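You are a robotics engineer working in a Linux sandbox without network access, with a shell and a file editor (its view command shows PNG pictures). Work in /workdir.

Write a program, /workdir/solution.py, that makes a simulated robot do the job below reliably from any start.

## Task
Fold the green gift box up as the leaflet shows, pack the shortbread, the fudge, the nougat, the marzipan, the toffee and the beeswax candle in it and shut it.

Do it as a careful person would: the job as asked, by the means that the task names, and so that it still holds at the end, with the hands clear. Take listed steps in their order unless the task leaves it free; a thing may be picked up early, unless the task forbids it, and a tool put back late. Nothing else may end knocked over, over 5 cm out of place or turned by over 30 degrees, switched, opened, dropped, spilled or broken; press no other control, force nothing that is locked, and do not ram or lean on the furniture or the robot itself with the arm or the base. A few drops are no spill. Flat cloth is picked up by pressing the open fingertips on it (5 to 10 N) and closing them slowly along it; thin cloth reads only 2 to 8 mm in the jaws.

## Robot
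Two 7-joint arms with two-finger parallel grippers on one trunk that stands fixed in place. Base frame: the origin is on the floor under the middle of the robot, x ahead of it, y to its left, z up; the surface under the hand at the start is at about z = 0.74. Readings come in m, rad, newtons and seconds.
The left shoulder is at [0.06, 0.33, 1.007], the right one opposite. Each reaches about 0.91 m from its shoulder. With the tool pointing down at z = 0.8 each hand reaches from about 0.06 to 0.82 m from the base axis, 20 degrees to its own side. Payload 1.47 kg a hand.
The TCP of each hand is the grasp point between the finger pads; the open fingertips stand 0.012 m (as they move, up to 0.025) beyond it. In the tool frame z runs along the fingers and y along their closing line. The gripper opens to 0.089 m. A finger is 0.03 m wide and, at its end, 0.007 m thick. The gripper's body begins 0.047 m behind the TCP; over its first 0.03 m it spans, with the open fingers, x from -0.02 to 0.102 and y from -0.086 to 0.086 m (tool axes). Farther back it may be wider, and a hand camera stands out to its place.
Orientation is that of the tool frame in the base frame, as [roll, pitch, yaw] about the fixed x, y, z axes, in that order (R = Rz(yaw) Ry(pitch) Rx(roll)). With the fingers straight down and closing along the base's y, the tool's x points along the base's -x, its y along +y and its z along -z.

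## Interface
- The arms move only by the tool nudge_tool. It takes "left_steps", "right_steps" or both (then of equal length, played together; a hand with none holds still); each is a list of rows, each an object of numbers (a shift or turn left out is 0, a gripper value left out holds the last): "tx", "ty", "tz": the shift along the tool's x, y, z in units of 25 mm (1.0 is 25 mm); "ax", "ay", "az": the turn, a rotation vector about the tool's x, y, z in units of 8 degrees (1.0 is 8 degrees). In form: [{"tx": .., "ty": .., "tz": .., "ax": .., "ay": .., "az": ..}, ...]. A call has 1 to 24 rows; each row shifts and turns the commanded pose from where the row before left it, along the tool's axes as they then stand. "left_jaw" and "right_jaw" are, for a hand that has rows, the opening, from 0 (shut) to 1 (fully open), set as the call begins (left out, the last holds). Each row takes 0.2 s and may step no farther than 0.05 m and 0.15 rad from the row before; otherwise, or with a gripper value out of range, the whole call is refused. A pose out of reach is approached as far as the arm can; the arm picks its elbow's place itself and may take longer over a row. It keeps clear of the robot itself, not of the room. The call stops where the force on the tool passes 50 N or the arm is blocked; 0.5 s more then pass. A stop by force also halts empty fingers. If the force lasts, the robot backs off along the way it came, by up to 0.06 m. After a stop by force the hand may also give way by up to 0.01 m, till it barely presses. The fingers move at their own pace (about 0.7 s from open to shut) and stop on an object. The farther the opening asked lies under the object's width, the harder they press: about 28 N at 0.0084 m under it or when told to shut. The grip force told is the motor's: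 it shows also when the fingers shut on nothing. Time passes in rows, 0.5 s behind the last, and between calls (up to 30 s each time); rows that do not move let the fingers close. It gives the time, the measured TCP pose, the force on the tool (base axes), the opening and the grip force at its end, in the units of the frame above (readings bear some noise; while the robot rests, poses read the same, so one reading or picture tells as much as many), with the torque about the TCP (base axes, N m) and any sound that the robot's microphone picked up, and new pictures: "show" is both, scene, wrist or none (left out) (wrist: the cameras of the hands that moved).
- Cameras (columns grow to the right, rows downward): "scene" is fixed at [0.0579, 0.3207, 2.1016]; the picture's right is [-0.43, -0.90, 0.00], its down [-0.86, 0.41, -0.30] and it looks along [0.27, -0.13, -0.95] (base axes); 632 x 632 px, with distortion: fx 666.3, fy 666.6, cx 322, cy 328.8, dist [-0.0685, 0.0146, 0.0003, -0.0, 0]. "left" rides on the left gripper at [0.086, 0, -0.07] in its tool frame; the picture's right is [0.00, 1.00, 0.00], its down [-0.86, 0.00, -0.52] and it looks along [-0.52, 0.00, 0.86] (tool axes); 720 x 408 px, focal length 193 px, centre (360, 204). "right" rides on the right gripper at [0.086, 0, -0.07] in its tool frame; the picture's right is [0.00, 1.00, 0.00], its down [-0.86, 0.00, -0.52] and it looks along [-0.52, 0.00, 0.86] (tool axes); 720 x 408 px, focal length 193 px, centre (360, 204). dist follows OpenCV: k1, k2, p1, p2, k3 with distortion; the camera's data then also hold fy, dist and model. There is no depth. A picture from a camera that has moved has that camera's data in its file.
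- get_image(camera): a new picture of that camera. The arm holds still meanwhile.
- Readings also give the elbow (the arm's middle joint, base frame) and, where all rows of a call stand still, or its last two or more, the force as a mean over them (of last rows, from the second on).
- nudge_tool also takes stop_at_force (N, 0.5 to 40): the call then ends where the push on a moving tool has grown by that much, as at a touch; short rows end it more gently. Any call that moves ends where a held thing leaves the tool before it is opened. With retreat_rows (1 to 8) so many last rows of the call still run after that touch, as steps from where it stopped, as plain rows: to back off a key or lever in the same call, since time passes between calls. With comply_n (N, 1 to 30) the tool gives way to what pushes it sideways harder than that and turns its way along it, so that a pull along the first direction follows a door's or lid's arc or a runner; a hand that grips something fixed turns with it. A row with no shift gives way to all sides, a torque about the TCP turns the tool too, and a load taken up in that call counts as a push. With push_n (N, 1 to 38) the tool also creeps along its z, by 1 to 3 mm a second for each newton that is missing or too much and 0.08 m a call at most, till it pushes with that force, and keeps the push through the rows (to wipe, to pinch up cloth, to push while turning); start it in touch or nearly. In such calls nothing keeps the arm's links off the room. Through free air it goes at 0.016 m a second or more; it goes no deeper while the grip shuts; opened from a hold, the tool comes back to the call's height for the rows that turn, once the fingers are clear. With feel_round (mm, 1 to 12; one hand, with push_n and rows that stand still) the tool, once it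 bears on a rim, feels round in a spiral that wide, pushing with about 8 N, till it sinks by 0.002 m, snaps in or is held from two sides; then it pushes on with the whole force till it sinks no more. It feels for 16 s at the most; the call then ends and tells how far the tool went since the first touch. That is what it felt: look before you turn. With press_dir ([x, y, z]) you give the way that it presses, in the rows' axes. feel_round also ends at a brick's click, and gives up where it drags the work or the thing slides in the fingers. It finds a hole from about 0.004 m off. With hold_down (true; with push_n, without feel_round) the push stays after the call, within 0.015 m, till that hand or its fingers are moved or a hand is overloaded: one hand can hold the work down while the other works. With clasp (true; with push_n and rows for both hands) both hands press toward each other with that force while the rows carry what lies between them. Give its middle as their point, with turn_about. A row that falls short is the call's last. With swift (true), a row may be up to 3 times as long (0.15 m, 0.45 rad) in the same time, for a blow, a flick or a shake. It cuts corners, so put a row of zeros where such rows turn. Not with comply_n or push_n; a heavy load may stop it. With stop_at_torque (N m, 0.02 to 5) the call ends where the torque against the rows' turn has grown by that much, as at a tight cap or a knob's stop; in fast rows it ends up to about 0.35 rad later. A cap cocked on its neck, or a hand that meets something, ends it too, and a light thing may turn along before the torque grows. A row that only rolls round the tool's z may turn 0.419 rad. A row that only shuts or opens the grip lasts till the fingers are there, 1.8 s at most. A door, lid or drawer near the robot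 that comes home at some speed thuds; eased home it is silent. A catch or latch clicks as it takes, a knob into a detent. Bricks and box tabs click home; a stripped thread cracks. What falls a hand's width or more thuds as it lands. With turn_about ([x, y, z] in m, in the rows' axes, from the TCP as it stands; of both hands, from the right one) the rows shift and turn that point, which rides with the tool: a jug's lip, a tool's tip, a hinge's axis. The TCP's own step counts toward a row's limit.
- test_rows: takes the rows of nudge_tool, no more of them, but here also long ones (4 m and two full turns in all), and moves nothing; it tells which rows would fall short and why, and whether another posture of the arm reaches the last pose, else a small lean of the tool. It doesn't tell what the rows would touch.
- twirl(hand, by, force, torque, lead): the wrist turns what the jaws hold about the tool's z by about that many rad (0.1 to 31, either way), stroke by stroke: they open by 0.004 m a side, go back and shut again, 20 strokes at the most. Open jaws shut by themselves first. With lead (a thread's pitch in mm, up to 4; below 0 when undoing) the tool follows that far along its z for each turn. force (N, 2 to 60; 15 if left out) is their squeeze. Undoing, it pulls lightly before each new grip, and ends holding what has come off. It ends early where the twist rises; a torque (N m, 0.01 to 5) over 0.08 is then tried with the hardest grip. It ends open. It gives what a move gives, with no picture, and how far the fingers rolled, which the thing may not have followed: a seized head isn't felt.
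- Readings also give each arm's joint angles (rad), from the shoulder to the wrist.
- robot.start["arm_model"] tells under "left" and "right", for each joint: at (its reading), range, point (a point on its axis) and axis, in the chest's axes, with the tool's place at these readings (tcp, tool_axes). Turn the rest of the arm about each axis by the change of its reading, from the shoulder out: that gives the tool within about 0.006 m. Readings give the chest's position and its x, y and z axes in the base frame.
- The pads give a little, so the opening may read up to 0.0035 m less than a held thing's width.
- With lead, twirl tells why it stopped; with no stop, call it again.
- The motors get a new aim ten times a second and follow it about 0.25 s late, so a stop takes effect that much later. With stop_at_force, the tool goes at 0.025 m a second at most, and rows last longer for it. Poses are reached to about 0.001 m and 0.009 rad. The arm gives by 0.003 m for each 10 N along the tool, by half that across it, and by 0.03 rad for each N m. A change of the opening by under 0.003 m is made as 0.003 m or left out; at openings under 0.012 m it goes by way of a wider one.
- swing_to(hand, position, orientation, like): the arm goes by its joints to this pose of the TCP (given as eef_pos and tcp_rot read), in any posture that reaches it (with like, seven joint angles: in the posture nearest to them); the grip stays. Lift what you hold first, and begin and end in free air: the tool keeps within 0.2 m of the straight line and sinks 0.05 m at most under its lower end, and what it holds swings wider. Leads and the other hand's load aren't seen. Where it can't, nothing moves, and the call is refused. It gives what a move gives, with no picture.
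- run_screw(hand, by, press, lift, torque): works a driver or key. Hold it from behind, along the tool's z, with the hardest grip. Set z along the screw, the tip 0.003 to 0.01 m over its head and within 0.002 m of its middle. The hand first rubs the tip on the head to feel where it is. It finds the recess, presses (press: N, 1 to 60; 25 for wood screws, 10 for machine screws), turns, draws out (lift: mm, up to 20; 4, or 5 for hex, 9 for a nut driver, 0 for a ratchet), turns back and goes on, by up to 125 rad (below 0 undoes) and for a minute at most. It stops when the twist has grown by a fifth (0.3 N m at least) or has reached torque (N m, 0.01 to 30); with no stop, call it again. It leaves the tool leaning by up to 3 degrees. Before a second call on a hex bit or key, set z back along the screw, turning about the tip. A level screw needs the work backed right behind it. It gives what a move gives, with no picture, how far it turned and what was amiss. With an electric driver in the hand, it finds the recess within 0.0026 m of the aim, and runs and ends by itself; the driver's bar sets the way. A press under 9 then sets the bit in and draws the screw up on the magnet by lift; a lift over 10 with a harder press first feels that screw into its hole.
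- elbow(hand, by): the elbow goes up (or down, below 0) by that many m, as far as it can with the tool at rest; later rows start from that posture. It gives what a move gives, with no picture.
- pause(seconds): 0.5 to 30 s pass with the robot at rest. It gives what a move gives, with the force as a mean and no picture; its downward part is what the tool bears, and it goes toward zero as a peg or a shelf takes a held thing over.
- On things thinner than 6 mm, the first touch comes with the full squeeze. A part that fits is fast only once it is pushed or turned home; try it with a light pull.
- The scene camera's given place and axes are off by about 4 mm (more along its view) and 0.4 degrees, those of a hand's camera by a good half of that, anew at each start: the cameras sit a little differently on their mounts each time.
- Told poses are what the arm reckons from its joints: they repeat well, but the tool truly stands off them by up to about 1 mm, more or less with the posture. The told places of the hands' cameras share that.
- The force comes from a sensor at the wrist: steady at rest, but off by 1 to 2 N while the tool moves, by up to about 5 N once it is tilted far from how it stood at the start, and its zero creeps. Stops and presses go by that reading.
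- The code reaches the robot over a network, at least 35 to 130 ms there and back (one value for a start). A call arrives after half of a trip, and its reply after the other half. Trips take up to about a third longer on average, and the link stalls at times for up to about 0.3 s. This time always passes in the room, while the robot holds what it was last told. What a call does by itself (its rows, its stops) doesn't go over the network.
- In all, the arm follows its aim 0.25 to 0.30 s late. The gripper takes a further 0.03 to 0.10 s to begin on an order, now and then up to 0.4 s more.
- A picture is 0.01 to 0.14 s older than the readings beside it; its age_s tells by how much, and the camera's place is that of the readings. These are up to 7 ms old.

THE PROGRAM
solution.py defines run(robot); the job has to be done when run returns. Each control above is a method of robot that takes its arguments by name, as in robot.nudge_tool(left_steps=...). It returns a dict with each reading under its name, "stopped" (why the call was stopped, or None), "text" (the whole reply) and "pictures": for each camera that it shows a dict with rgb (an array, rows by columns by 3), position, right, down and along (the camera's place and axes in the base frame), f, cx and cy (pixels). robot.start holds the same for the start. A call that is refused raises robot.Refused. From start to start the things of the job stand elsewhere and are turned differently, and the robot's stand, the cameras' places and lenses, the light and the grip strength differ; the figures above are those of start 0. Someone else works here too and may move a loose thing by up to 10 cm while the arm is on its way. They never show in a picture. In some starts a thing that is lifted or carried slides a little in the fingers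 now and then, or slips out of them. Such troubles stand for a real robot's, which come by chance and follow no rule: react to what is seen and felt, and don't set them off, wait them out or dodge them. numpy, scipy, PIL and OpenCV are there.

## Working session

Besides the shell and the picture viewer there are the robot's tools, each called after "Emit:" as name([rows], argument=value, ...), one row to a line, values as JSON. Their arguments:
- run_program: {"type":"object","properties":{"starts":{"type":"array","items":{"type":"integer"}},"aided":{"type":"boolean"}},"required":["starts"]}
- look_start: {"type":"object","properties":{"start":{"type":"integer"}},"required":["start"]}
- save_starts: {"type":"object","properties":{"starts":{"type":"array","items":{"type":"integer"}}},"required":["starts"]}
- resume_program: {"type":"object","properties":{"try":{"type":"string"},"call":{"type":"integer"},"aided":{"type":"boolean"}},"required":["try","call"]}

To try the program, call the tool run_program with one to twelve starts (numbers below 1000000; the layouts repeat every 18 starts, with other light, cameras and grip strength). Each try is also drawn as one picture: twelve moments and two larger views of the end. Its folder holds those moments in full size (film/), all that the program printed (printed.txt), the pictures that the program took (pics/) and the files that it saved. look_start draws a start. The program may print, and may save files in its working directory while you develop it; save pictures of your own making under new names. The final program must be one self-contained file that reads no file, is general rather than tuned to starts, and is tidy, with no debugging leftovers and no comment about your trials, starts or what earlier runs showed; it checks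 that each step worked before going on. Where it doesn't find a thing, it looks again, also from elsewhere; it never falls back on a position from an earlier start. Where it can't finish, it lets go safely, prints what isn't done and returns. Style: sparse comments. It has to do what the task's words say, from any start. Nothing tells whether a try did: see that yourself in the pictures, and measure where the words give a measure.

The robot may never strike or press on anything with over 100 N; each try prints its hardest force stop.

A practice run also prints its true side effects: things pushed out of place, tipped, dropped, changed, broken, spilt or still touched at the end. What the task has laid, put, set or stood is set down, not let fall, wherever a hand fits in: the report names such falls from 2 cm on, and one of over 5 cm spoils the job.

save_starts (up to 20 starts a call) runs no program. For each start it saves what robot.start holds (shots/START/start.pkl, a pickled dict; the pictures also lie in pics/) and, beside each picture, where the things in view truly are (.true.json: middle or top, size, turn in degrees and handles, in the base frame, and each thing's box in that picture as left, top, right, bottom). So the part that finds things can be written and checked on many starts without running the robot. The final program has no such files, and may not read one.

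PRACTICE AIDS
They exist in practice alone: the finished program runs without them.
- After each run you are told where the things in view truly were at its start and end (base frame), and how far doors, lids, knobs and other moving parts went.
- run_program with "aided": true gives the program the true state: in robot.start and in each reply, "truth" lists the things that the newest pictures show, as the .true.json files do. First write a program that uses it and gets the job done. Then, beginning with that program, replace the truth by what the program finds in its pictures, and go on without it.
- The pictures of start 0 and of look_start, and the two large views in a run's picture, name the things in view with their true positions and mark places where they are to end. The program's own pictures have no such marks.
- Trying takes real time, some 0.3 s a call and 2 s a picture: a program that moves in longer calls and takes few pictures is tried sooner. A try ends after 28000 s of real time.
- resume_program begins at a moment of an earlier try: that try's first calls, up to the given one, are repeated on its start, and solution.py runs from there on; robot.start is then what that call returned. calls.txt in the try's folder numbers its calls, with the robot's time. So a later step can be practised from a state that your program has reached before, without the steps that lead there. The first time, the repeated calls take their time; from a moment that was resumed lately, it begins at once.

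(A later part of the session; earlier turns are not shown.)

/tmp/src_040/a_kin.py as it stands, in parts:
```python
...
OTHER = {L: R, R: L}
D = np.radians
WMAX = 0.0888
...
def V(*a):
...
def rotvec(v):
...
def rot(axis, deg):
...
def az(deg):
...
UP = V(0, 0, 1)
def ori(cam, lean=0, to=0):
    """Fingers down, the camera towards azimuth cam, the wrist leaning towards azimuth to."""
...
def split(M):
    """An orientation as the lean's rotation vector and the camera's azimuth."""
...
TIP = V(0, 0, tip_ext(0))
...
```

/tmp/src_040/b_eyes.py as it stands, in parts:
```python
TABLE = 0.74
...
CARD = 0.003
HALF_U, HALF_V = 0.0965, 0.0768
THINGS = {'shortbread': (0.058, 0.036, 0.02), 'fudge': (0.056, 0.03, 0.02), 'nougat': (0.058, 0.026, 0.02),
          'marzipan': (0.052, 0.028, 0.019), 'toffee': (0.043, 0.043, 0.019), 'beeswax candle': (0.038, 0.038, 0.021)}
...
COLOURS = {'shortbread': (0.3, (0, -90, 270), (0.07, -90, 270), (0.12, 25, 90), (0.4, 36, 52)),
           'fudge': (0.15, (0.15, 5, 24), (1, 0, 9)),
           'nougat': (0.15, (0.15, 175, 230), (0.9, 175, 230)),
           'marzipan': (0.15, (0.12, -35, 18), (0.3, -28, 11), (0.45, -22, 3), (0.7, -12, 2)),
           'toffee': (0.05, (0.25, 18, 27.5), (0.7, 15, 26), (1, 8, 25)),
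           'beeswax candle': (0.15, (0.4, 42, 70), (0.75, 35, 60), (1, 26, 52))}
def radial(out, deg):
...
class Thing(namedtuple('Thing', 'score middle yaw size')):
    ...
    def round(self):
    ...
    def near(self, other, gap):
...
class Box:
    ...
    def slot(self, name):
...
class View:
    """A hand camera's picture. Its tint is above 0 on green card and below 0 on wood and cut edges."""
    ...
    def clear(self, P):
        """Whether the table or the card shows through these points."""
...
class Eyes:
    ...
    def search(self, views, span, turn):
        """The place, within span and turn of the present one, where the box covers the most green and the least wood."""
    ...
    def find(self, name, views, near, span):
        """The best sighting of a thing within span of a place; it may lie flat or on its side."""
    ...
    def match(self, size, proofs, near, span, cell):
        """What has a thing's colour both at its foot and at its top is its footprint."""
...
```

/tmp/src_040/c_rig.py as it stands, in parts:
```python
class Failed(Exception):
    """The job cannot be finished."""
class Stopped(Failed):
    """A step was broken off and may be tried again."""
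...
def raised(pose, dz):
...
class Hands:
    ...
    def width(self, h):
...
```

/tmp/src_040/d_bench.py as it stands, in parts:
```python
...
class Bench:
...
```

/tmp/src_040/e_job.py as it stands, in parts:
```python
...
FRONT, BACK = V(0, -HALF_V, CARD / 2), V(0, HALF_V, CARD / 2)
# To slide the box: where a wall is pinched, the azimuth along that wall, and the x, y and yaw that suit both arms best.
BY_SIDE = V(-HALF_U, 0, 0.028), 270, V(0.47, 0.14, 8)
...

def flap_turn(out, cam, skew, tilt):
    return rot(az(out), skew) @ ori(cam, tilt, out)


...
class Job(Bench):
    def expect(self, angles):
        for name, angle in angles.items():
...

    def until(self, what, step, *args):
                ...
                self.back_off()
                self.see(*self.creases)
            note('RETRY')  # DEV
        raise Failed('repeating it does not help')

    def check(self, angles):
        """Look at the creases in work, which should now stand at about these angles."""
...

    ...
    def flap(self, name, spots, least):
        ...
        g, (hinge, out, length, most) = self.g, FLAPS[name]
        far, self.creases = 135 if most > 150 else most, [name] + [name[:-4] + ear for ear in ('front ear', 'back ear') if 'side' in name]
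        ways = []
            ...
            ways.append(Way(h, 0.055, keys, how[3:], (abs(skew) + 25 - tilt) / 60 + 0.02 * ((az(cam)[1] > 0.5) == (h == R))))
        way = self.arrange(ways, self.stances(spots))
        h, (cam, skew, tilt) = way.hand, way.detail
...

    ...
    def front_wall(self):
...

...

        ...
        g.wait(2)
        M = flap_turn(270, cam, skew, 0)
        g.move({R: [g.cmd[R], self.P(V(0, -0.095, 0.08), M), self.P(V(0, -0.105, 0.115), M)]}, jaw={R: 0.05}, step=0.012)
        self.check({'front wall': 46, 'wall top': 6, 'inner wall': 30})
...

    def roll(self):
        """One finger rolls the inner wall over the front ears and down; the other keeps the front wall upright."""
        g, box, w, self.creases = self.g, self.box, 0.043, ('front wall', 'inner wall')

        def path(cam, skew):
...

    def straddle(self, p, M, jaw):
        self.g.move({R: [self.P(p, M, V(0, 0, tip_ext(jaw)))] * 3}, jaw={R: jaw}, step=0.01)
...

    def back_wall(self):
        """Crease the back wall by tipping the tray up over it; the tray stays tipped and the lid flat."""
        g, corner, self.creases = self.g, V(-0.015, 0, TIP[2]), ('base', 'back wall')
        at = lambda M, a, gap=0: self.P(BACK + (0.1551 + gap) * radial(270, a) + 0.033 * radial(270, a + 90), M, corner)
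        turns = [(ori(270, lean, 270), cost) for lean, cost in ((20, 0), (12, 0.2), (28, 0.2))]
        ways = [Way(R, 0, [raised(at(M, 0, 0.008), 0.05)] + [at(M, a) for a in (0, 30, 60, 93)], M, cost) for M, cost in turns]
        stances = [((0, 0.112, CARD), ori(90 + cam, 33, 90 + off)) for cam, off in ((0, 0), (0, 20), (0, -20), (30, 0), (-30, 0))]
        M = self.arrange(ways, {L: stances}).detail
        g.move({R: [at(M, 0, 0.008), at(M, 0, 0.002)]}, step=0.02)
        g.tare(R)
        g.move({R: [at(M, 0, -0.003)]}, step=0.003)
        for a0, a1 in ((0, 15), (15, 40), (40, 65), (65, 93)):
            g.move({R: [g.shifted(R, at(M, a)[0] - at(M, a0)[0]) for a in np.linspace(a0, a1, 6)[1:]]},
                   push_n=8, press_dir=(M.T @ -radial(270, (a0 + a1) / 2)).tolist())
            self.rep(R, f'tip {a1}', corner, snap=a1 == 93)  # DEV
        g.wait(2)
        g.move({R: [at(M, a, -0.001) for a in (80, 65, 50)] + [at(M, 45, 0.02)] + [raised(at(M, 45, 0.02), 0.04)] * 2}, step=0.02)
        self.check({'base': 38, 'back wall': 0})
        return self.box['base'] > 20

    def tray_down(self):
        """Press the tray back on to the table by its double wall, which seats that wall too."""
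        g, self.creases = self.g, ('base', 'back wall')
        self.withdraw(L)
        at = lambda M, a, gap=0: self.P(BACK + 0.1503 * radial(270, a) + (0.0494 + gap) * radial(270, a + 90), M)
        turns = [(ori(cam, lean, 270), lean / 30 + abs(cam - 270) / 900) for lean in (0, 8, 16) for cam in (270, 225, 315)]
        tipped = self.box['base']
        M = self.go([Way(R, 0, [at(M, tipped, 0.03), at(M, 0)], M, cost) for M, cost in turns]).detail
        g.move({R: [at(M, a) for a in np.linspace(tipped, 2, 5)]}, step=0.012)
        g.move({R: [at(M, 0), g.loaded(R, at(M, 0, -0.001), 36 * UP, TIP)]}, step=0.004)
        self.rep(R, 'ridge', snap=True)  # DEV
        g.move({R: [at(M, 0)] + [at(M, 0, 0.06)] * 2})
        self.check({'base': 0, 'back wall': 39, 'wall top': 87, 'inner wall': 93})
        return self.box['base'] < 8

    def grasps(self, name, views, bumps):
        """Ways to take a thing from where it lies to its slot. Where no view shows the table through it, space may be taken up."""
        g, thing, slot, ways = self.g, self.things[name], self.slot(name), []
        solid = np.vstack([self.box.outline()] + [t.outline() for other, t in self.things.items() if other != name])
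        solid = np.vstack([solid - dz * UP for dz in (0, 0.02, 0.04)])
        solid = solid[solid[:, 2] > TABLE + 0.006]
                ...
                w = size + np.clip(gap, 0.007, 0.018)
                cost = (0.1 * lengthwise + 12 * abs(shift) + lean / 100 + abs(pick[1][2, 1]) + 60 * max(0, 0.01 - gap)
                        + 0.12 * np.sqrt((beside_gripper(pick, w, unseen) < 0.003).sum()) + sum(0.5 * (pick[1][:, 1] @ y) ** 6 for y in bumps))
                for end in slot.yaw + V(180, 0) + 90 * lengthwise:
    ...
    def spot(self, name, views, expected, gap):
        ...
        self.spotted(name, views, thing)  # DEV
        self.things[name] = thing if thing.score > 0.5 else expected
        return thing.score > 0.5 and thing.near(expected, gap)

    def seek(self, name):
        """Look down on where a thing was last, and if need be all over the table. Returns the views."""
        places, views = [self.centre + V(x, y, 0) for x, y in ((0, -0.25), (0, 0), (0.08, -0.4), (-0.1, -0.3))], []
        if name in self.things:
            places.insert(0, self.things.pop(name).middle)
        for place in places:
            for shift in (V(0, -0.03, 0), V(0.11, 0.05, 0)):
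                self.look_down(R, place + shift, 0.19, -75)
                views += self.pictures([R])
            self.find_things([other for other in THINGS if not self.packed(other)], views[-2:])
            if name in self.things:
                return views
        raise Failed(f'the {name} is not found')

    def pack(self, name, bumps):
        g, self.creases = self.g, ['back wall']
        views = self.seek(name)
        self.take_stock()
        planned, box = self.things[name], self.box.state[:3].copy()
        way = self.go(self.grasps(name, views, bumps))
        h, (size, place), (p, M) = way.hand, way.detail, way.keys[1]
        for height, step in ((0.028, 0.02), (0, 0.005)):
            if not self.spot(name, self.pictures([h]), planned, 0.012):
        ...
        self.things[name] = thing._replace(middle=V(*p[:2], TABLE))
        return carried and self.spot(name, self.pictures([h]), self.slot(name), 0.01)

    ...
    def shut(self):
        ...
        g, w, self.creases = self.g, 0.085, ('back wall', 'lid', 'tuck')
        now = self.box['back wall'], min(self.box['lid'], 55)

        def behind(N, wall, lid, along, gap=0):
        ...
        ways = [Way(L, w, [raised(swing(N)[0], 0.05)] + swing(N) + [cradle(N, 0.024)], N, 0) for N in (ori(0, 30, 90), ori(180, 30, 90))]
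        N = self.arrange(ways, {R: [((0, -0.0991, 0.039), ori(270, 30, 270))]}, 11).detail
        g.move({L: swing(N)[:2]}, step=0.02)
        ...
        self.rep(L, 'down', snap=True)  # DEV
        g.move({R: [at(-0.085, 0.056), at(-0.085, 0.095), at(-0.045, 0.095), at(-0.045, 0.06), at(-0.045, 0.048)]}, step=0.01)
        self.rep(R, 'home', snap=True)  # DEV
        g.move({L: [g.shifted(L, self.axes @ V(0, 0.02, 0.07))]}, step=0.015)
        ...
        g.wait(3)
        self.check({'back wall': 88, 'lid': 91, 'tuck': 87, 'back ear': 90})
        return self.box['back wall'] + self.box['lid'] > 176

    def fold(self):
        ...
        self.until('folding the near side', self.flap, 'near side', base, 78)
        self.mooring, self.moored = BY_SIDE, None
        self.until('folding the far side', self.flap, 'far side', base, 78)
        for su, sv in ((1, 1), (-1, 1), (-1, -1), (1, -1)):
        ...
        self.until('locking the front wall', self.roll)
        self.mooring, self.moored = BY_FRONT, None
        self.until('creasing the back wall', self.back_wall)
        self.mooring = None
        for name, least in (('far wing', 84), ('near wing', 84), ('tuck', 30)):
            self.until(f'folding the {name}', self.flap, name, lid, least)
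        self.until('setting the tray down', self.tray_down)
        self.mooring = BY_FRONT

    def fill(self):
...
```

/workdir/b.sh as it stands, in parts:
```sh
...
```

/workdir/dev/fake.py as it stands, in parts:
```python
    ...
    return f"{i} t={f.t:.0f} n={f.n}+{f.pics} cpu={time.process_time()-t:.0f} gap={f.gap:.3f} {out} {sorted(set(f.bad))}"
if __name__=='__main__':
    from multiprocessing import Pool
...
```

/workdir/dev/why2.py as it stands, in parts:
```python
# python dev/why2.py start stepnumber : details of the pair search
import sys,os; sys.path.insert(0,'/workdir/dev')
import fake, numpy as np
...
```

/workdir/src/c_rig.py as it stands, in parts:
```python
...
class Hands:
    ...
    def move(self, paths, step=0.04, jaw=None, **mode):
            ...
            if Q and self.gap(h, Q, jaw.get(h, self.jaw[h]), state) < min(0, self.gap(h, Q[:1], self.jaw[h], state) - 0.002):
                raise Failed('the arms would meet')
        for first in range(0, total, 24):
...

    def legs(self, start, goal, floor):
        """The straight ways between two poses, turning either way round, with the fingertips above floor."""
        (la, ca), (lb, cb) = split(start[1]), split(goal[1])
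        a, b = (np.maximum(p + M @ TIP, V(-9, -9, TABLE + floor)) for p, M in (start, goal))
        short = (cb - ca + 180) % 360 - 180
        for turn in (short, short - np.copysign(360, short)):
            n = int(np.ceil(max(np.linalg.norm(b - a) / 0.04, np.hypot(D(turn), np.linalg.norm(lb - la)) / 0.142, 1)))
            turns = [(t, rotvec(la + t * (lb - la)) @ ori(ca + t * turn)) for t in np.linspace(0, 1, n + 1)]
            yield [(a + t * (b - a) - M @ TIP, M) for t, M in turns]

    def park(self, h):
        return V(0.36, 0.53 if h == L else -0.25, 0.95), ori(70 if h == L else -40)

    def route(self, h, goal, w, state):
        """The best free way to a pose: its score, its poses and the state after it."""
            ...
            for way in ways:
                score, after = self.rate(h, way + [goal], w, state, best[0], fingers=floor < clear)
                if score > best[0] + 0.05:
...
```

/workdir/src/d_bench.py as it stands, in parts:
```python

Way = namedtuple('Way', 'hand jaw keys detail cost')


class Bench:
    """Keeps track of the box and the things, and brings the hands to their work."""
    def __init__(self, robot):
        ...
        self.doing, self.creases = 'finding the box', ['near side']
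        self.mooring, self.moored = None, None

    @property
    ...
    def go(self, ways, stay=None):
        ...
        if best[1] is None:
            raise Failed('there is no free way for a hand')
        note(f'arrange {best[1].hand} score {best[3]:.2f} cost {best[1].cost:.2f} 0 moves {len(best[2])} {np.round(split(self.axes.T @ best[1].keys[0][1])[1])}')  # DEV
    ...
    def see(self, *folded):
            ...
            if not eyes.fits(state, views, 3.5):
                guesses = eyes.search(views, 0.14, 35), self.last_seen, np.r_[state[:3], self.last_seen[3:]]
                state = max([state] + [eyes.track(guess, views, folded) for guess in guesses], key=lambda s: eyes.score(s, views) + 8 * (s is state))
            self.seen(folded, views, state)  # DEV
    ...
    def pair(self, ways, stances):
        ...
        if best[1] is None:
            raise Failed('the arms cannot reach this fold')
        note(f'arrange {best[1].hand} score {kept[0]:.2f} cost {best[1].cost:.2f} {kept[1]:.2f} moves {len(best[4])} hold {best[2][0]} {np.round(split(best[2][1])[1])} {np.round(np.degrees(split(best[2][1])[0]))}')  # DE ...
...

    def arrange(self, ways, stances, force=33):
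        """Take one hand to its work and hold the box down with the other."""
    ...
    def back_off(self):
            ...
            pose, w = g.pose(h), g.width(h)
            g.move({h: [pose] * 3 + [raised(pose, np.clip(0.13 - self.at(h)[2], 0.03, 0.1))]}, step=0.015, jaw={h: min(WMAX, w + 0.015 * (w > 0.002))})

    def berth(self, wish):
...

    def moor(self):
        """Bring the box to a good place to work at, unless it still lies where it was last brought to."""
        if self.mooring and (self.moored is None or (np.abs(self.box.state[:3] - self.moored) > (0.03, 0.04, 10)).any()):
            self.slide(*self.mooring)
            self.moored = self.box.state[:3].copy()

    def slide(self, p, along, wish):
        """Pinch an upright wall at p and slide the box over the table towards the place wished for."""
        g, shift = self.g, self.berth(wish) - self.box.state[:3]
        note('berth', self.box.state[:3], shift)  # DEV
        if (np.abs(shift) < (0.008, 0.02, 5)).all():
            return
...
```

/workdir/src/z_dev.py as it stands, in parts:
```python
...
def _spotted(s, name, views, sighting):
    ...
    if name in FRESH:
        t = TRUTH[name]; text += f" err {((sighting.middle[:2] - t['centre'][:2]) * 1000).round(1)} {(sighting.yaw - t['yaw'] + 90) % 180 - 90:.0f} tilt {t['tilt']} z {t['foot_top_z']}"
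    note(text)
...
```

View /workdir/pics/m.png

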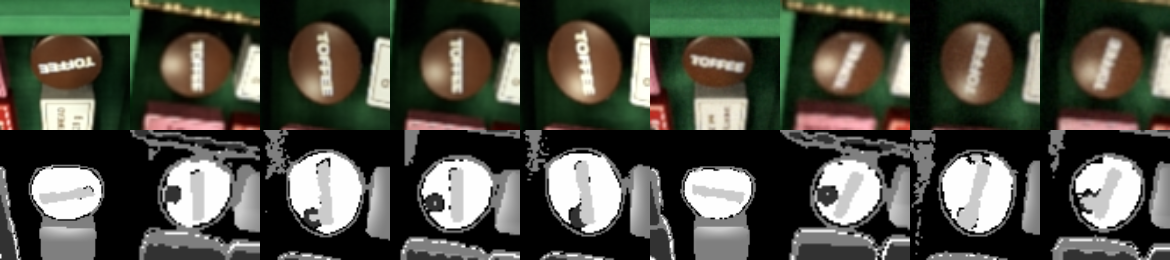

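```bash
cd /workdir; cat dev/why2.py | head -40; cat dev/ed.py; cat > dev/tspot.py <<'E'
import sys; sys.path.insert(0,'/workdir/dev')
from data import *
RULES={'old':lambda s:s.saturation*s.value>0.2,'a':lambda s:(s.saturation>0.35)&(s.value>0.25),'b':lambda s:(s.saturation>0.35)&(s.value>0.08),'c':lambda s:(s.saturation>0.38)&(s.value>0.15)}
def likeness(self,name):
    dark, (s, low, high) = COLOURS[name][0], np.array(COLOURS[name][1:]).T
    hue = self.hue - self.cast * (self.hue > 15)
    own = (hue > np.interp(self.saturation, s, low, 360, 360)) & (hue < np.interp(self.saturation, s, high)) & (self.value > dark)
    glare = (self.value > 0.45) * np.minimum(0.6, 3 * cv2.blur(np.float32(own), (31, 31)))
    return np.float32(np.select([own, self.ground, RULE[0](self)], [1, -1, -0.6], glare))
View.likeness=likeness; RULE=[None]
def one(run):
    E=Eyes(start(0)); out=[]; k=0
    for run,r,pm,x in records([run],('spot',)):
        n=r[2]; k+=1
        if n not in r[6] or (k%2 and n!='toffee'): continue
        t=r[5][n]; c=V(*t['centre'][:2],t['foot_top_z'][0]); vs=load_views(run,r,pm)
        if np.linalg.norm(r[9][1][:2]-c[:2])>0.012: continue
        for key,RULE[0] in RULES.items():
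            a=E.find(n,vs,c,0.025); b=E.find(n,vs,c+0.085*az(k*77),0.025)
            out.append((key,n,c[2]>.742,a.score,np.linalg.norm((a.middle-c)[:2])*1000,b.score))
    return out
if __name__=='__main__':
    from multiprocessing import Pool
    with Pool(2) as p: O=sum(p.map(one,[os.path.basename(d) for d in glob.glob('/workdir/runs/040*')],1),[])
    for n in THINGS:
        for key in RULES:
            print(n[:8],key,*[f"{'box' if b else 'table'} {len(o)} {np.percentile(o[:,0],(0,5,50)).round(2)} err {np.percentile(o[:,1],(50,95)).round(1)} false {o[:,2].max():.2f}" for b in (0,1) for o in [np.array([x[3:] for x in O if x[:3]==(key,n,b)])]])
E
export OMP_NUM_THREADS=1; time python dev/tspot.py
```

```text
# python dev/why2.py start stepnumber : details of the pair search
import sys,os; sys.path.insert(0,'/workdir/dev')
import fake, numpy as np
i=int(sys.argv[1]); os.makedirs(f'/tmp/dry/w{i}',exist_ok=True); os.chdir(f'/tmp/dry/w{i}'); f=fake.Fake(i); G=fake.load(f); B=G['Bench']; H=G['Hands']; sg=G['segment_gaps']; OTHER=G['OTHER']; split=G['split']
def lim(g,h,keys,w):
    q=g.arm[h].solve(keys[0],g.joints(h))
    Q,s=(None,0) if q is None else g.follow(h,keys,q)
    if not Q: return 'noik',None
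    a=g.arm[h]; Q=np.array(Q); s=np.minimum(Q-a.lim[:,0],a.lim[:,1]-Q); s[:,3]=np.minimum(s[:,3],Q[:,3]-.62); s=s.min(0)
    b=g.body(h,Q,w); th=b[2]>.02; W=sg([x[th] for x in b],g.obstacles).min(1)
    return f"[j{s.argmin()} {s.min():.2f} q5 {np.abs(Q[:,5]).min():.2f} q2 {Q[0,2]:.1f} room {g.room(b):.1f} work{np.flatnonzero(th)[W.argmin()]%25} {W.min()*1000:.0f}]",b
def d(j,M): l,c=split(j.axes.T@M); return f'cam {c:.0f} lean {np.degrees(np.linalg.norm(l)):.0f} to {np.degrees(np.arctan2(l[1],l[0]))-90:.0f}'
old=B.pair
def pair(j,ways,stances):
    if not f.step().endswith(sys.argv[2]): return old(j,ways,stances)
    g=j.g; j.take_stock(); print(j.box.state[:3],g.back(j.box.state[1]),g.joints('right'),g.joints('left'))
    for h in {w.hand for w in ways}:
        o=OTHER[h]; S=[(s,g.glance(o,j.stance(*s)[1:],0)) for s in stances[o]]; print(h,'stances ok',sum(x[1][0]>.5 for x in S),len(S))
        W=[(w,g.glance(h,w.keys,w.jaw)) for w in ways if w.hand==h]; print(' ways ok',sum(x[1][0]>.5 for x in W),len(W))
        P=[]
        for w,(a,b) in W:
            for s,(c,e) in S:
                if min(a,c)>0.1: x=sg(b,e); P.append((min(a,c,x.min()/.025),w,s,x.min(),np.unravel_index(x.argmin(),x.shape)))
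        P.sort(key=lambda x:-x[0]+x[1].cost)
        for p,w,s,x,k in P[:4]:
            r=g.plan([(o,j.stance(*s)[0],0),(h,w.keys[0],w.jaw)],j.held and j.held[0])[0]
            print(f'  {p:.2f} plan {r:.2f} gap {x*1000:.0f} key{k[0]//25} {k[0]%25}-{k[1]}',d(j,w.keys[1][1]),lim(g,h,w.keys,w.jaw)[0],s[0][:2],d(j,j.stance(*s)[1][1]),lim(g,o,j.stance(*s)[1:],0)[0])
        if not P:
            for w,_ in sorted(W,key=lambda x:-x[1][0])[:4]: print('  ',d(j,w.keys[1][1]),lim(g,h,w.keys,w.jaw)[0])
    sys.exit()
B.pair=pair
G['run'](f)
class Ed:
    def __init__(s,f): s.p='/workdir/src/'+f+'.py'; s.s=open(s.p).read()
    def __enter__(s): return s
    def __exit__(s,t,*a):
        if t is None: open(s.p,'w').write(s.s)
    def r(s,a,b,n=1):
        assert s.s.count(a)>=1 and (n!=1 or s.s.count(a)==1),(s.s.count(a),a); s.s=s.s.replace(a,b)
    def cut(s,a,b,new=''):
        assert s.s.count(a)==1,(s.s.count(a),a); i=s.s.index(a); j=s.s.index(b,i+1) if b else len(s.s); s.s=s.s[:i]+new+s.s[j:]
shortbre old table 12 [0.55 0.63 0.89] err [1.  5.1] false 0.24 box 11 [0.83 0.84 0.86] err [1.  1.7] false 0.21
shortbre a table 12 [0.55 0.63 0.89] err [1.  5.1] false 0.36 box 11 [0.84 0.84 0.86] err [1.  1.7] false 0.32
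shortbre b table 12 [0.55 0.63 0.9 ] err [1.  4.4] false 0.34 box 11 [0.84 0.85 0.87] err [1.  1.7] false 0.30
shortbre c table 12 [0.55 0.63 0.9 ] err [1.  4.4] false 0.35 box 11 [0.84 0.84 0.86] err [1.  1.7] false 0.37
fudge old table 46 [0.63 0.67 0.8 ] err [1.4 3. ] false 0.33 box 5 [0.76 0.76 0.8 ] err [1.  1.4] false 0.26
fudge a table 46 [0.65 0.7  0.81] err [1.4 3. ] false 0.50 box 5 [0.77 0.77 0.8 ] err [1.  1.4] false 0.26
fudge b table 46 [0.66 0.71 0.82] err [1.4 3. ] false 0.50 box 5 [0.77 0.78 0.82] err [1.  1.4] false 0.26
fudge c table 46 [0.66 0.71 0.81] err [1.4 3. ] false 0.51 box 5 [0.77 0.77 0.78] err [1.4 1.4] false 0.28
nougat old table 25 [0.67 0.68 0.81] err [1.  2.7] false 0.23 box 16 [0.75 0.77 0.88] err [1.2 2.6] false 0.28
nougat a table 25 [0.66 0.67 0.81] err [1.  2.7] false 0.26 box 16 [0.75 0.78 0.88] err [1.2 2.6] false 0.29
nougat b table 25 [0.66 0.67 0.81] err [1.  2.7] false 0.28 box 16 [0.76 0.8  0.89] err [1.2 2.6] false 0.29
nougat c table 25 [0.66 0.67 0.81] err [1.  2.7] false 0.31 box 16 [0.76 0.78 0.89] err [1.2 2.6] false 0.29
marzipan old table 48 [0.44 0.66 0.77] err [1.4 4.2] false 0.25 box 11 [0.7  0.71 0.79] err [2.2 6.1] false 0.27
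marzipan a table 48 [0.45 0.68 0.78] err [1.4 4. ] false 0.26 box 11 [0.71 0.71 0.78] err [2.2 7.7] false 0.27
marzipan b table 48 [0.43 0.68 0.78] err [1.4 4.1] false 0.25 box 11 [0.71 0.73 0.79] err [1.4 8.1] false 0.26
marzipan c table 48 [0.45 0.68 0.78] err [1.4 4.1] false 0.25 box 11 [0.69 0.71 0.79] err [1.4 8.1] false 0.27
toffee old table 94 [0.47 0.66 0.8 ] err [1.4 3.7] false 0.32 box 42 [0.49 0.52 0.66] err [2.  6.1] false 0.30
toffee a table 94 [0.47 0.66 0.82] err [1.4 3.7] false 0.34 box 42 [0.48 0.52 0.67] err [2.  6.2] false 0.30
toffee b table 94 [0.48 0.66 0.82] err [1.4 3.7] false 0.34 box 42 [0.49 0.53 0.68] err [2.  7.1] false 0.30
toffee c table 94 [0.47 0.66 0.82] err [1.4 3.7] false 0.35 box 42 [0.49 0.52 0.68] err [2.  6.2] false 0.30
beeswax  old table 73 [0.54 0.64 0.83] err [2. 5.] false 0.28 box 4 [0.7  0.71 0.81] err [1.7 2.2] false 0.16
beeswax  a table 73 [0.54 0.64 0.83] err [2. 5.] false 0.28 box 4 [0.73 0.74 0.81] err [1.7 2.2] false 0.14
beeswax  b table 73 [0.54 0.67 0.83] err [2.  5.1] false 0.28 box 4 [0.74 0.76 0.86] err [1.7 2.2] false 0.15
beeswax  c table 73 [0.54 0.67 0.83] err [2. 5.] false 0.28 box 4 [0.74 0.75 0.83] err [1.7 2.2] false 0.17
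real	4m16.389s
user	7m48.314s
sys	0m0.542s
```

```bash
cd /workdir; python - <<'E'
import sys,re; sys.path.insert(0,'dev')
from lib import *
from collections import defaultdict
A=defaultdict(list)
for d in glob.glob('runs/040*'):
    run=os.path.basename(d); steps=[]; cur=None
    for l in open(d+'/log.txt'):
        if l.startswith('STEP'): cur=l[5:].split(' (')[0]
        m=re.match(r'#(\d+) (\S+)',l)
        if m and cur: steps.append((int(m[1]),cur,m[2]))
    C={r[1]:r for r in hist(run) if r[0]=='call'}
    base=None
    for n,s,tag in steps:
        k=max([c for c in (n,n-1) if c in C],default=None)
        if k is None: continue
        o=C[k][4]; h=max((L,R),key=lambda h:o[h+'_ft_force'][2]); F=np.array(o[h+'_ft_force'])
        if tag=='hold': base=F,np.array(o[h+'_eef_pos'])
        if F[2]>20 and tag not in('see','press','L','ridge'): A[(s[-10:],tag)].append((np.linalg.norm(F[:2]),np.linalg.norm((F-base[0])[:2]),F[2],np.linalg.norm(o[OTHER[h]+'_ft_force'][:2]),1000*np.linalg.norm(o[h+'_eef_pos']-base[1])))
for k,v in A.items(): v=np.array(v); print(k,len(v),np.median(v,0).round(1),v.max(0).round(1))
E
```

```text
(' near side', 'hold') 15 [ 1.   0.  31.3  0.3  0. ] [ 2.4  0.  33.3  0.6  0. ]
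(' near side', 'in') 30 [ 1.3  0.5 30.8  4.1  0. ] [ 2.8  3.6 33.3 14.3  2.3]
(' near side', 'a42') 14 [ 3.4  3.6 29.7 13.7  2.1] [ 5.1  5.7 31.6 15.6  3. ]
(' near side', 'a72') 12 [ 3.6  3.8 29.2  9.3  2. ] [ 5.2  5.9 31.2 11.8  3. ]
(' near side', 'over') 13 [ 3.   3.3 30.   3.9  1.8] [ 4.6  5.3 31.9  4.8  3. ]
(' near side', 'squash') 12 [ 4.7  4.3 28.7 17.4  2.4] [ 5.7  6.5 31.5 20.7  3.9]
('e far side', 'hold') 13 [ 1.4  0.  30.7  0.3  0. ] [ 2.6  0.  33.5  0.6  0. ]
('e far side', 'in') 32 [ 1.6  2.  32.2  7.5  0.8] [ 4.9  4.8 35.6 13.4  2.7]
('e far side', 'a42') 16 [ 3.7  4.6 33.6 12.2  2.4] [ 6.3  6.1 36.1 13.6  3.3]
('e far side', 'a72') 12 [ 3.4  5.  33.   9.5  2.5] [ 5.7  5.8 35.5 10.5  3.3]
('e far side', 'over') 12 [ 3.7  4.9 33.3  3.   2.5] [ 6.3  6.2 35.2  3.9  3.3]
('e far side', 'squash') 12 [ 3.7  4.8 33.4 10.9  2.5] [ 6.   5.9 35.5 12.3  3.3]
('ing an ear', 'ear') 48 [ 2.3  0.5 32.2  0.7  0.1] [ 5.4  5.4 35.5  1.3  3.2]
('ing an ear', 'hold') 26 [ 1.5  0.  30.6  0.3  0. ] [ 3.5  0.  36.4  0.8  0. ]
('inner wall', 'hold') 10 [ 1.1  0.  32.8  0.4  0. ] [ 2.2  0.  35.5  0.8  0. ]
('inner wall', 'in') 26 [ 1.1  0.5 31.4  8.4  0. ] [ 2.1  1.5 35.7 13.7  0.5]
('inner wall', 'a42') 12 [ 2.5  2.2 32.4 13.6  1.5] [ 5.8  6.2 35.7 14.2  2.9]
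('inner wall', 'a72') 12 [ 2.2  2.  31.8  6.9  1.6] [ 5.7  6.  35.6  8.3  3. ]
('inner wall', 'over') 12 [ 2.4  2.1 32.8  4.3  1.6] [ 5.5  5.9 35.9  5.7  2.8]
('front wall', 'pinch') 12 [ 2.3  2.4 32.6  3.7  1.6] [ 5.2  5.6 35.8  4.9  2.8]
('front wall', 'raised') 12 [ 2.3  2.3 32.4  3.8  1.6] [ 5.2  5.5 36.   4.4  2.8]
('front wall', 'roll') 46 [ 1.7  2.1 32.2  3.4  1.3] [ 5.   5.4 35.8  8.9  2.8]
('front wall', 'w') 221 [ 3.   2.9 31.8  2.2  1.6] [ 12.   13.6  37.9   8.8 150.1]
('front wall', 'hold') 2 [ 1.3  0.  31.2  0.8  0. ] [ 1.7  0.  31.9  1.   0. ]
(' back wall', 'hold') 25 [ 1.8  0.  29.7  0.6  0. ] [ 3.7  0.  34.2  1.   0. ]
(' back wall', 'tip') 48 [ 2.   0.4 31.8  2.6  0.1] [ 3.4  3.5 35.   7.3  1.7]
('e far wing', 'hold') 12 [ 1.3  0.  31.6  0.5  0. ] [ 4.5  0.  34.1  1.   0. ]
('e far wing', 'in') 22 [ 1.3  0.3 31.8  9.4  0. ] [ 2.1  1.5 33.9 13.7  0.5]
('e far wing', 'a42') 11 [ 1.2  0.5 31.8 12.8  0. ] [ 2.4  2.8 33.5 13.3  1.2]
('e far wing', 'a72') 11 [ 1.2  0.5 31.6  9.4  0.1] [ 2.4  2.3 33.4 10.3  1.2]
('e far wing', 'over') 11 [ 1.3  0.3 31.8  3.2  0.1] [ 2.1  2.5 33.6  5.5  1.2]
('e far wing', 'squash') 11 [ 1.1  0.4 31.7  1.5  0.1] [ 2.1  2.4 33.7  2.5  1.2]
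(' near wing', 'hold') 15 [ 1.9  0.  32.   0.4  0. ] [ 2.6  0.  34.5  0.9  0. ]
(' near wing', 'in') 30 [ 2.2  0.5 31.9  4.1  0. ] [ 8.4  9.1 34.4 16.   2.7]
(' near wing', 'a42') 14 [ 2.3  0.9 29.2 15.3  0.1] [ 7.9  8.7 33.4 17.7  3.5]
(' near wing', 'a72') 11 [ 2.1  0.8 30.7  9.2  0.1] [ 6.2  7.  33.5  9.9  3.5]
(' near wing', 'over') 11 [ 2.1  0.5 31.7  4.4  0. ] [ 6.5  7.4 33.5  5.2  3.5]
(' near wing', 'squash') 11 [ 2.2  0.4 31.6  1.8  0. ] [ 6.2  7.1 33.9  2.4  3.5]
('g the tuck', 'hold') 17 [ 2.3  0.  30.1  0.4  0. ] [ 4.6  0.  34.5  1.1  0. ]
('g the tuck', 'in') 22 [ 1.9  0.5 32.3  9.2  0. ] [ 3.8  1.8 34.8 15.3  0.2]
('g the tuck', 'a42') 11 [ 1.3  0.8 32.7 12.1  0.2] [ 2.5  2.3 34.8 13.1  0.8]
('g the tuck', 'a72') 11 [ 1.7  0.6 32.7  8.9  0.2] [ 3.   2.2 34.4  9.3  0.9]
('g the tuck', 'over') 11 [ 1.3  0.8 33.   3.2  0.2] [ 2.6  2.5 34.8  4.3  0.9]
```

```bash
cd /workdir; grep -h " home " runs/040*/log.txt | cut -c1-130; python - <<'E'
import sys; sys.path.insert(0,'dev')
from ed import Ed
with Ed('c_rig') as e:
    e.r("raise Failed('the arms would meet')","raise Stopped('the arms would meet')")
    e.cut("    def legs(self","    def park(",'''    def legs(self, start, goal, floor):
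        """The straight ways between two poses, turning either way round, with the fingertips above floor and a load level."""
        (la, ca), (lb, cb) = split(start[1]), split(goal[1])
        a, b = (np.maximum(p + M @ TIP, V(-9, -9, TABLE + floor)) for p, M in (start, goal))
        short = (cb - ca + 180) % 360 - 180
        for turn in (short, short - np.copysign(360, short)):
            n = int(np.ceil(max(np.linalg.norm(b - a) / 0.04, np.hypot(D(turn), np.linalg.norm(lb - la)) / 0.142, 1)))
            spin, poses = turn if self.carrying else 0, []
            for t in np.linspace(0, 1, n + 1):
                M = rotvec(rot(UP, t * spin) @ ((1 - t) * la + t * rot(UP, -spin) @ lb)) @ ori(ca + t * turn)
                poses.append((a + t * (b - a) - M @ TIP, M))
            yield poses

''')
    e.r("score, after = self.rate(h, way + [goal], w,","score, after = self.rate(h, way[1:] + [goal], w,")
with Ed('d_bench') as e:
    e.r("raise Failed('there is no free way for a hand')","raise Stopped('there is no free way for a hand')")
    e.r("raise Failed('the arms cannot reach this fold')","raise Stopped('the arms cannot reach this fold')")
    e.r("Way = namedtuple('Way', 'hand jaw keys detail cost')\n","""Way = namedtuple('Way', 'hand jaw keys detail cost')
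# To slide the box: where a wall is pinched, the azimuth along that wall, and the x, y and yaw that suit both arms best.
MOORINGS = {'front wall': (V(0, -0.0735, 0.028), 0, V(0.47, 0.02, 8)), 'near side': (V(-HALF_U, 0, 0.028), 270, V(0.47, 0.14, 8))}
""")
    e.r("        self.mooring, self.moored = None, None\n","        self.moored = {}\n")
    e.r("""                guesses = eyes.search(views, 0.14, 35), self.last_seen, np.r_[state[:3], self.last_seen[3:]]
""","""                rocked, halves = box.state.copy(), [box.slot('base'), box.slot('back wall')]
                rocked[halves] = rocked[halves[::-1]]
                guesses = eyes.search(views, 0.14, 35), rocked, self.last_seen, np.r_[state[:3], self.last_seen[3:]]
""")
    e.r("def arrange(self, ways, stances, force=33):","def arrange(self, ways, stances, force=23):")
    e.r("""            g.move({h: [pose] * 3 + [raised(pose, np.clip(0.13 - self.at(h)[2], 0.03, 0.1))]}, step=0.015, jaw={h: min(WMAX, w + 0.015 * (w > 0.002))})
""","""            p, M = raised(pose, np.clip(0.13 - self.at(h)[2], 0.01, 0.1))
            g.move({h: [pose] * 3 + [(p, M), (0.9 * p + 0.1 * g.park(h)[0], M)]}, step=0.015, jaw={h: min(WMAX, w + 0.015 * (w > 0.002))})
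""")
    e.cut("    def moor(self","    def slide(",'''    def moor(self):
        """Bring the box to a good place to work at, unless it still lies where it was last brought to."""
        box = self.box
        wall = next((name for name in MOORINGS if box[name] > 74 and box['base'] < 8), None)
        if wall and (np.abs(box.state[:3] - self.moored.get(wall, np.inf)) > (0.03, 0.04, 10)).any():
            try:
                self.slide(*MOORINGS[wall])
            finally:
                self.moored = {wall: box.state[:3].copy()}

''')
with Ed('e_job') as e:
    e.cut("# To slide the box: where","\n\ndef flap_turn","")
    e.cut("    def expect(self","    def check(self",'''    locked = False

    def expect(self, angles):
        for name, angle in angles.items():
            for full in self.box.names:
                if full.endswith(name):
                    self.box[full] = angle

    def until(self, what, step, *args):
        """Repeat a step till it reports that it has worked."""
        note('STEP', what, args[:1])  # DEV
        mishap = None
        for attempt in range(8):
            try:
                self.doing = what
                if mishap:
                    self.back_off()
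                    self.see(*self.creases, *['front wall'] * self.locked)
                    if attempt in (2, 5):
                        self.moored.clear()
                if self.locked and self.box['front wall'] < 70:
                    self.locked = False
                    self.check({'wall top': 45, 'inner wall': 69})
                    self.until('locking the front wall again', self.roll)
                self.doing, mishap = what, None
                self.moor()
                if step(*args):
                    return
            except Stopped as why:
                mishap = why
            note('RETRY', str(mishap)[:40])  # DEV
        raise Failed(mishap or 'repeating it does not help')

''')
    e.r("""        far, self.creases = 135""","""        if self.box['back wall'] > 20:
            self.level('back wall')
        far, self.creases = 135""")
    e.r("way = self.arrange(ways, self.stances(spots))","way = self.arrange(ways, self.stances(spots), 31)")
    e.r("""        g, box, w, self.creases = self.g, self.box, 0.043, ('front wall', 'inner wall')
""","""        if self.box['base'] > 8:
            self.level('base')
        g, box, w, self.creases = self.g, self.box, 0.043, ('front wall', 'inner wall')
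""")
    e.cut("        M = flap_turn(270, cam, skew, 0)\n        g.move({R: path(cam, skew)[:2]})","    def straddle(",'''        M, way = flap_turn(270, cam, skew, 0), path(cam, skew)
        g.move({R: way[:2]})
        g.move({R: way[2:5]}, step=0.008)
        # The crease yields slowly; till it has, the fingertip gives way instead.
        for ease in ([], way[7:3:-1], way[7:3:-1]):
            g.move({R: ease + way[5:6]}, step=0.008)
            g.move({R: way[6:]}, step=0.002)
            self.rep(R, 'roll', pad(M, 90, w) * (0, 1, 1), snap=True)  # DEV
            if self.at(R, pad(M, 90, w) * (0, 1, 1))[2] < 0.039:
                break
        for v, z, jaw in ((-0.069, 0.026, 0.03), (-0.0705, 0.022, 0.021), (-0.0725, 0.02, 0.013), (-0.0734, 0.02, 0)):
            self.straddle(V(0, v, z), M, jaw)
        latched = g.width(R) < 0.022 and self.latch(M, ori(cam, 12, 180))
        g.grip(R, 0.04)
        g.move({R: [g.shifted(R, 0.085 * UP)] * 2})
        self.check(dict(zip(('front wall', 'wall top', 'inner wall', 'front ear', 'side'), (90, 82, 98, 90, 89) if latched else (51, 8, 61, 82, 85))))
        self.locked = bool(box['front wall'] > 80 and box['wall top'] + box['inner wall'] > 150)
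        return self.locked

''')
    e.cut("    def back_wall(self","    def grasps(",'''    def back_wall(self):
        """Crease the back wall by tipping the tray up over it; the tray stays tipped and the lid flat."""
        if self.box['back wall'] > 20:
            self.level('back wall')
        g, box, corner, self.creases = self.g, self.box, V(-0.015, 0, TIP[2]), ('base', 'back wall')
        first = max(0, box['base'] + box['back wall'])
        at = lambda M, a, gap=0: self.P(BACK + (0.1551 + gap) * radial(270, a) + 0.033 * radial(270, a + 90), M, corner)
        turns = [(ori(270, lean, 270), cost) for lean, cost in ((20, 0), (12, 0.2), (28, 0.2))]
        ways = [Way(R, 0, [raised(at(M, 0, 0.008), 0.05)] + [at(M, a) for a in (0, 30, 60, 93)], M, cost) for M, cost in turns]
        stances = [((0, 0.112, CARD), ori(90 + cam, 33, 90 + off)) for cam, off in ((0, 0), (0, 20), (0, -20), (30, 0), (-30, 0))]
        M, stages = self.arrange(ways, {L: stances}).detail, [first] + [a for a in (15, 40, 65, 93) if a > first]
        g.move({R: [at(M, first, 0.008), at(M, first, 0.002)]}, step=0.02)
        g.move({R: [at(M, first, -0.003)]}, step=0.003)
        for a0, a1 in zip(stages, stages[1:]):
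            g.move({R: [g.shifted(R, at(M, a)[0] - at(M, a0)[0]) for a in np.linspace(a0, a1, 6)[1:]]},
                   push_n=8, press_dir=(M.T @ -radial(270, (a0 + a1) / 2)).tolist())
            self.rep(R, f'tip {a1}', corner, snap=a1 == 93)  # DEV
        g.wait(2)
        g.move({R: [at(M, a, -0.001) for a in (80, 65, 50)] + [at(M, 45, 0.02)] + [raised(at(M, 45, 0.02), 0.04)] * 2}, step=0.02)
        self.check({'base': 38, 'back wall': 0})
        return box['base'] > 25

    def level(self, half):
        """Press the lid or the tray on to the table, so that the other rises. The tray is pressed on its double wall, which seats that."""
        g, self.creases, tray = self.g, ('base', 'back wall'), half == 'base'
        h, out, far, high, force = (R, 270, 0.1503, 0.0494, 36) if tray else (L, 90, 0.125, 0.0015, 5)
        self.withdraw(OTHER[h])
        at = lambda M, a, gap=0: self.P(BACK + far * radial(out, a) + (high + gap) * radial(out, a + 90), M)
        turns = [(ori(out + cam, lean, out), lean / 30 + abs(cam) / 900) for lean in (0, 8, 16) for cam in (0, -45, 45)]
        tipped, bend = self.box[half], self.box['base'] + self.box['back wall']
        M = self.go([Way(h, 0, [at(M, tipped, 0.03), at(M, tipped * (not tray))], M, cost) for M, cost in turns]).detail
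        self.confirm()
        g.move({h: [at(M, a, 0.005) for a in np.linspace(tipped, 0, 5)]}, step=0.012)
        g.move({h: [at(M, 0), g.loaded(h, at(M, 0, -0.001), force * UP, TIP)]}, step=0.004)
        self.rep(h, 'ridge', snap=True)  # DEV
        g.move({h: [at(M, 0)] + [at(M, 0, 0.06)] * 2})
        self.check({'base': bend * (not tray), 'back wall': bend * tray, 'wall top': 87, 'inner wall': 93})
        return self.box[half] < 8 and self.box['front wall'] > 80

''')
    e.r("+ 60 * max(0, 0.01 - gap)\n","+ (max(0, 0.011 - gap) / 0.009) ** 2\n")
    e.r("""        self.things[name] = thing if thing.score > 0.5 else expected
        return thing.score > 0.5 and thing.near(expected, gap)""","""        if thing.score > 0.42:
            self.things[name] = thing
        return thing.score > 0.42 and thing.near(expected, gap)""")
    e.cut("    def seek(self","        self.take_stock()\n        planned",'''    def seek(self, name):
        """Look down on where a thing was last, and if need be all over the table. Returns the views."""
        places, views = [self.centre + V(x, y, 0) for x, y in ((0, -0.25), (0, 0), (0.08, -0.4), (-0.1, -0.3))], []
        last = self.things.get(name)
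        for place in [last.middle] + places if last else places:
            for shift in (V(0, -0.03, 0), V(0.11, 0.05, 0)):
                self.look_down(R, place + shift, 0.19, -75)
                views += self.pictures([R])
            self.things.pop(name, None)
            self.find_things([other for other in THINGS if not self.packed(other)], views[-2:])
            if last and name not in self.things:
                self.spot(name, views[-2:], last, 0)
            if name in self.things:
                return views
        raise Stopped(f'the {name} is not found')

    def pack(self, name, bumps):
        g, self.creases = self.g, ['back wall']
        views = self.seek(name)
        if self.things[name].near(self.slot(name), 0.012):
            return True
''')
    e.r("return carried and self.spot(name, self.pictures([h]), self.slot(name), 0.01)","return carried and self.spot(name, self.pictures([h]), self.slot(name), 0.012)")
    e.r("((0, -0.0991, 0.039),","((0, -0.0974, 0.04),")
    e.r("""        g.move({R: [at(-0.085, 0.056), at(-0.085, 0.095), at(-0.045, 0.095), at(-0.045, 0.06), at(-0.045, 0.048)]}, step=0.01)
""","""        g.move({R: [at(-0.085, 0.056), at(-0.085, 0.095), at(-0.045, 0.095), at(-0.045, 0.075)]}, step=0.01)
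        self.expect({'back wall': 88, 'lid': 91, 'tuck': 87, 'back ear': 90})
        g.move({R: [at(-0.045, 0.048)]}, step=0.002)
""")
    e.r("""        self.check({'back wall': 88, 'lid': 91, 'tuck': 87, 'back ear': 90})
""","""        self.see(*self.creases)
""")
    e.r("""        now = self.box['back wall'], min(self.box['lid'], 55)
""","""        if self.closed():
            return True
        now = self.box['back wall'], min(self.box['lid'], 55)
""")
    e.r("""        return self.box['back wall'] + self.box['lid'] > 176
""","""        return self.closed()

    def closed(self):
        return self.box['back wall'] + self.box['lid'] > 176
""")
    e.r("        self.mooring, self.moored = BY_SIDE, None\n","")
    e.r("        self.mooring, self.moored = BY_FRONT, None\n","        self.until('seating the front wall', self.level, 'base')\n")
    e.r("        self.mooring = None\n","")
    e.r("self.tray_down)\n        self.mooring = BY_FRONT\n","self.level, 'base')\n")
E
sh b.sh; export OMP_NUM_THREADS=1; timeout 560 python dev/fake.py 0 4 5 9 11 15 | cut -c1-250
```

```text
#497 home t=813.8 r p=[  1.  -60.1  52.4] F=[-2.2 -1.9  8.9]  bw=87 fbe=89 fw=89 iw=93 lid=92 nbe=89 tuck=88 wt=86
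#563 home t=952.6 r p=[ -0.7 -58.9  53. ] F=[-5.3 -3.  12.2]  bw=87 fbe=89 fw=90 iw=92 lid=92 nbe=89 tuck=87 wt=87
#474 home t=729.1 r p=[  0.2 -58.   53.9] F=[-4.3 -1.8 13.5]  bw=87 fbe=89 fw=90 iw=93 lid=92 nbe=89 tuck=87 wt=86
#460 home t=718.2 r p=[  0.2 -59.4  52.4] F=[-5.2 -2.  14.2]  bw=87 fbe=89 fw=90 iw=93 lid=92 nbe=89 tuck=88 wt=86
#525 home t=902.6 r p=[  1.1 -59.3  53.1] F=[-4.4 -2.2 12.6]  bw=87 fbe=89 fw=90 iw=92 lid=92 nbe=89 tuck=87 wt=87
#507 home t=801.4 r p=[  0.6 -58.7  52.1] F=[-5.  -1.6 11.6]  bw=87 ffe=90 fw=90 iw=94 lid=92 nbe=89 tuck=86 wt=86
#476 home t=740.5 r p=[  0.1 -59.1  52.8] F=[-4.1 -1.5 12.4]  bw=87 fbe=89 fw=90 iw=93 lid=92 nbe=89 nfe=90 tuck=88 wt=86
#464 home t=744.2 r p=[ -0.2 -58.5  52.7] F=[-5.3 -2.5 14.3]  bw=87 fbe=89 fw=90 iw=92 lid=92 nbe=89 tuck=88 wt=87
#530 home t=798.0 r p=[  0.5 -60.6  52.6] F=[-4.2 -2.3  9.4]  bw=87 fbe=89 fw=89 iw=94 lid=92 nbe=89 tuck=88 wt=85
#514 home t=831.7 r p=[  0.  -59.5  51.8] F=[-5.3 -2.8 10.5]  bw=87 fbe=89 fw=90 iw=92 lid=92 nbe=89 tuck=88 wt=87
0 t=731 n=307+143 cpu=24 gap=0.011 LRLR|R|(.44,.28,7)RL|L|R/.15|R|L|R|R|RL|(.45,.19,7)RLR|R.62|L|L/.40|L|LR|RR/.18RR|RRRR|RRR/.18R|RRRR|RRRR|RRRRR|LLR []
4 t=732 n=307+141 cpu=34 gap=0.011 LRLR|R|(.37,.22,2)RL|L|R|R|R.54|R|R|RL|(.40,.11,6)RLR|R.62|L|R/.40|L|LR|RRRR|RRR/.20R|RRRR|RRRR|RRRR|RRRRR|LLR []
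5 t=688 n=299+143 cpu=26 gap=0.011 LR/.22LR/.16|R|(.54,.22,9)RL|L|L|R|L|R|R|RL|(.55,.12,5)LLR|R.62|L|R/.22|L.65|LR|RRRR|RRRR|RR/.34R/.18R|RRR/.15R|RRRR|RR/.43R/.15RR|LLR []
9 t=673 n=296+143 cpu=26 gap=0.011 LRLR|R|(.54,.20,6)RL|L|L|R|L|R|R|RL|(.49,.13,6)LLR|R.62|L|R/.22|L.65|LR|RRRR|RRRR|RRRR|RR/.22RR|RRRR|RR/.38RRR|LLR []
11 t=660 n=295+143 cpu=20 gap=0.011 LR/.22LR/.16|R|(.53,.21,10)RL|L|L|R|L|R|R|RL|(.53,.12,10)RLR|R.62|L|R/.20|L.65|LR|RRRR|RRRR|RRRR|RRRR|RR/.22RR|RR/.18RRR|LLR []
15 t=706 n=301+139 cpu=39 gap=0.011 LRLR|R|(.45,.12,0)RL|L|L|R|R|R|R|RL|(.45,.03,4)RLR|R.62|L|R|L|LR|RRRR|RRRR|RRRR|RRRR|RRRR|RR/.22RRR|LLR []
```

```bash
cd /workdir; python - <<'E'
import sys; sys.path.insert(0,'dev')
from ed import Ed
with Ed('d_bench') as e:
    e.r("if box[name] > 74 and box['base'] < 8), None)","if box[name] > 74 and box['base'] + box['lid'] < 12), None)")
with Ed('e_job') as e:
    e.r("'back wall': bend * tray, 'wall top': 87, 'inner wall': 93})","'back wall': bend * tray})")
E
sh b.sh; cp -r src /tmp/src_041; python -c "import solution"
```

```text
(no output)
```

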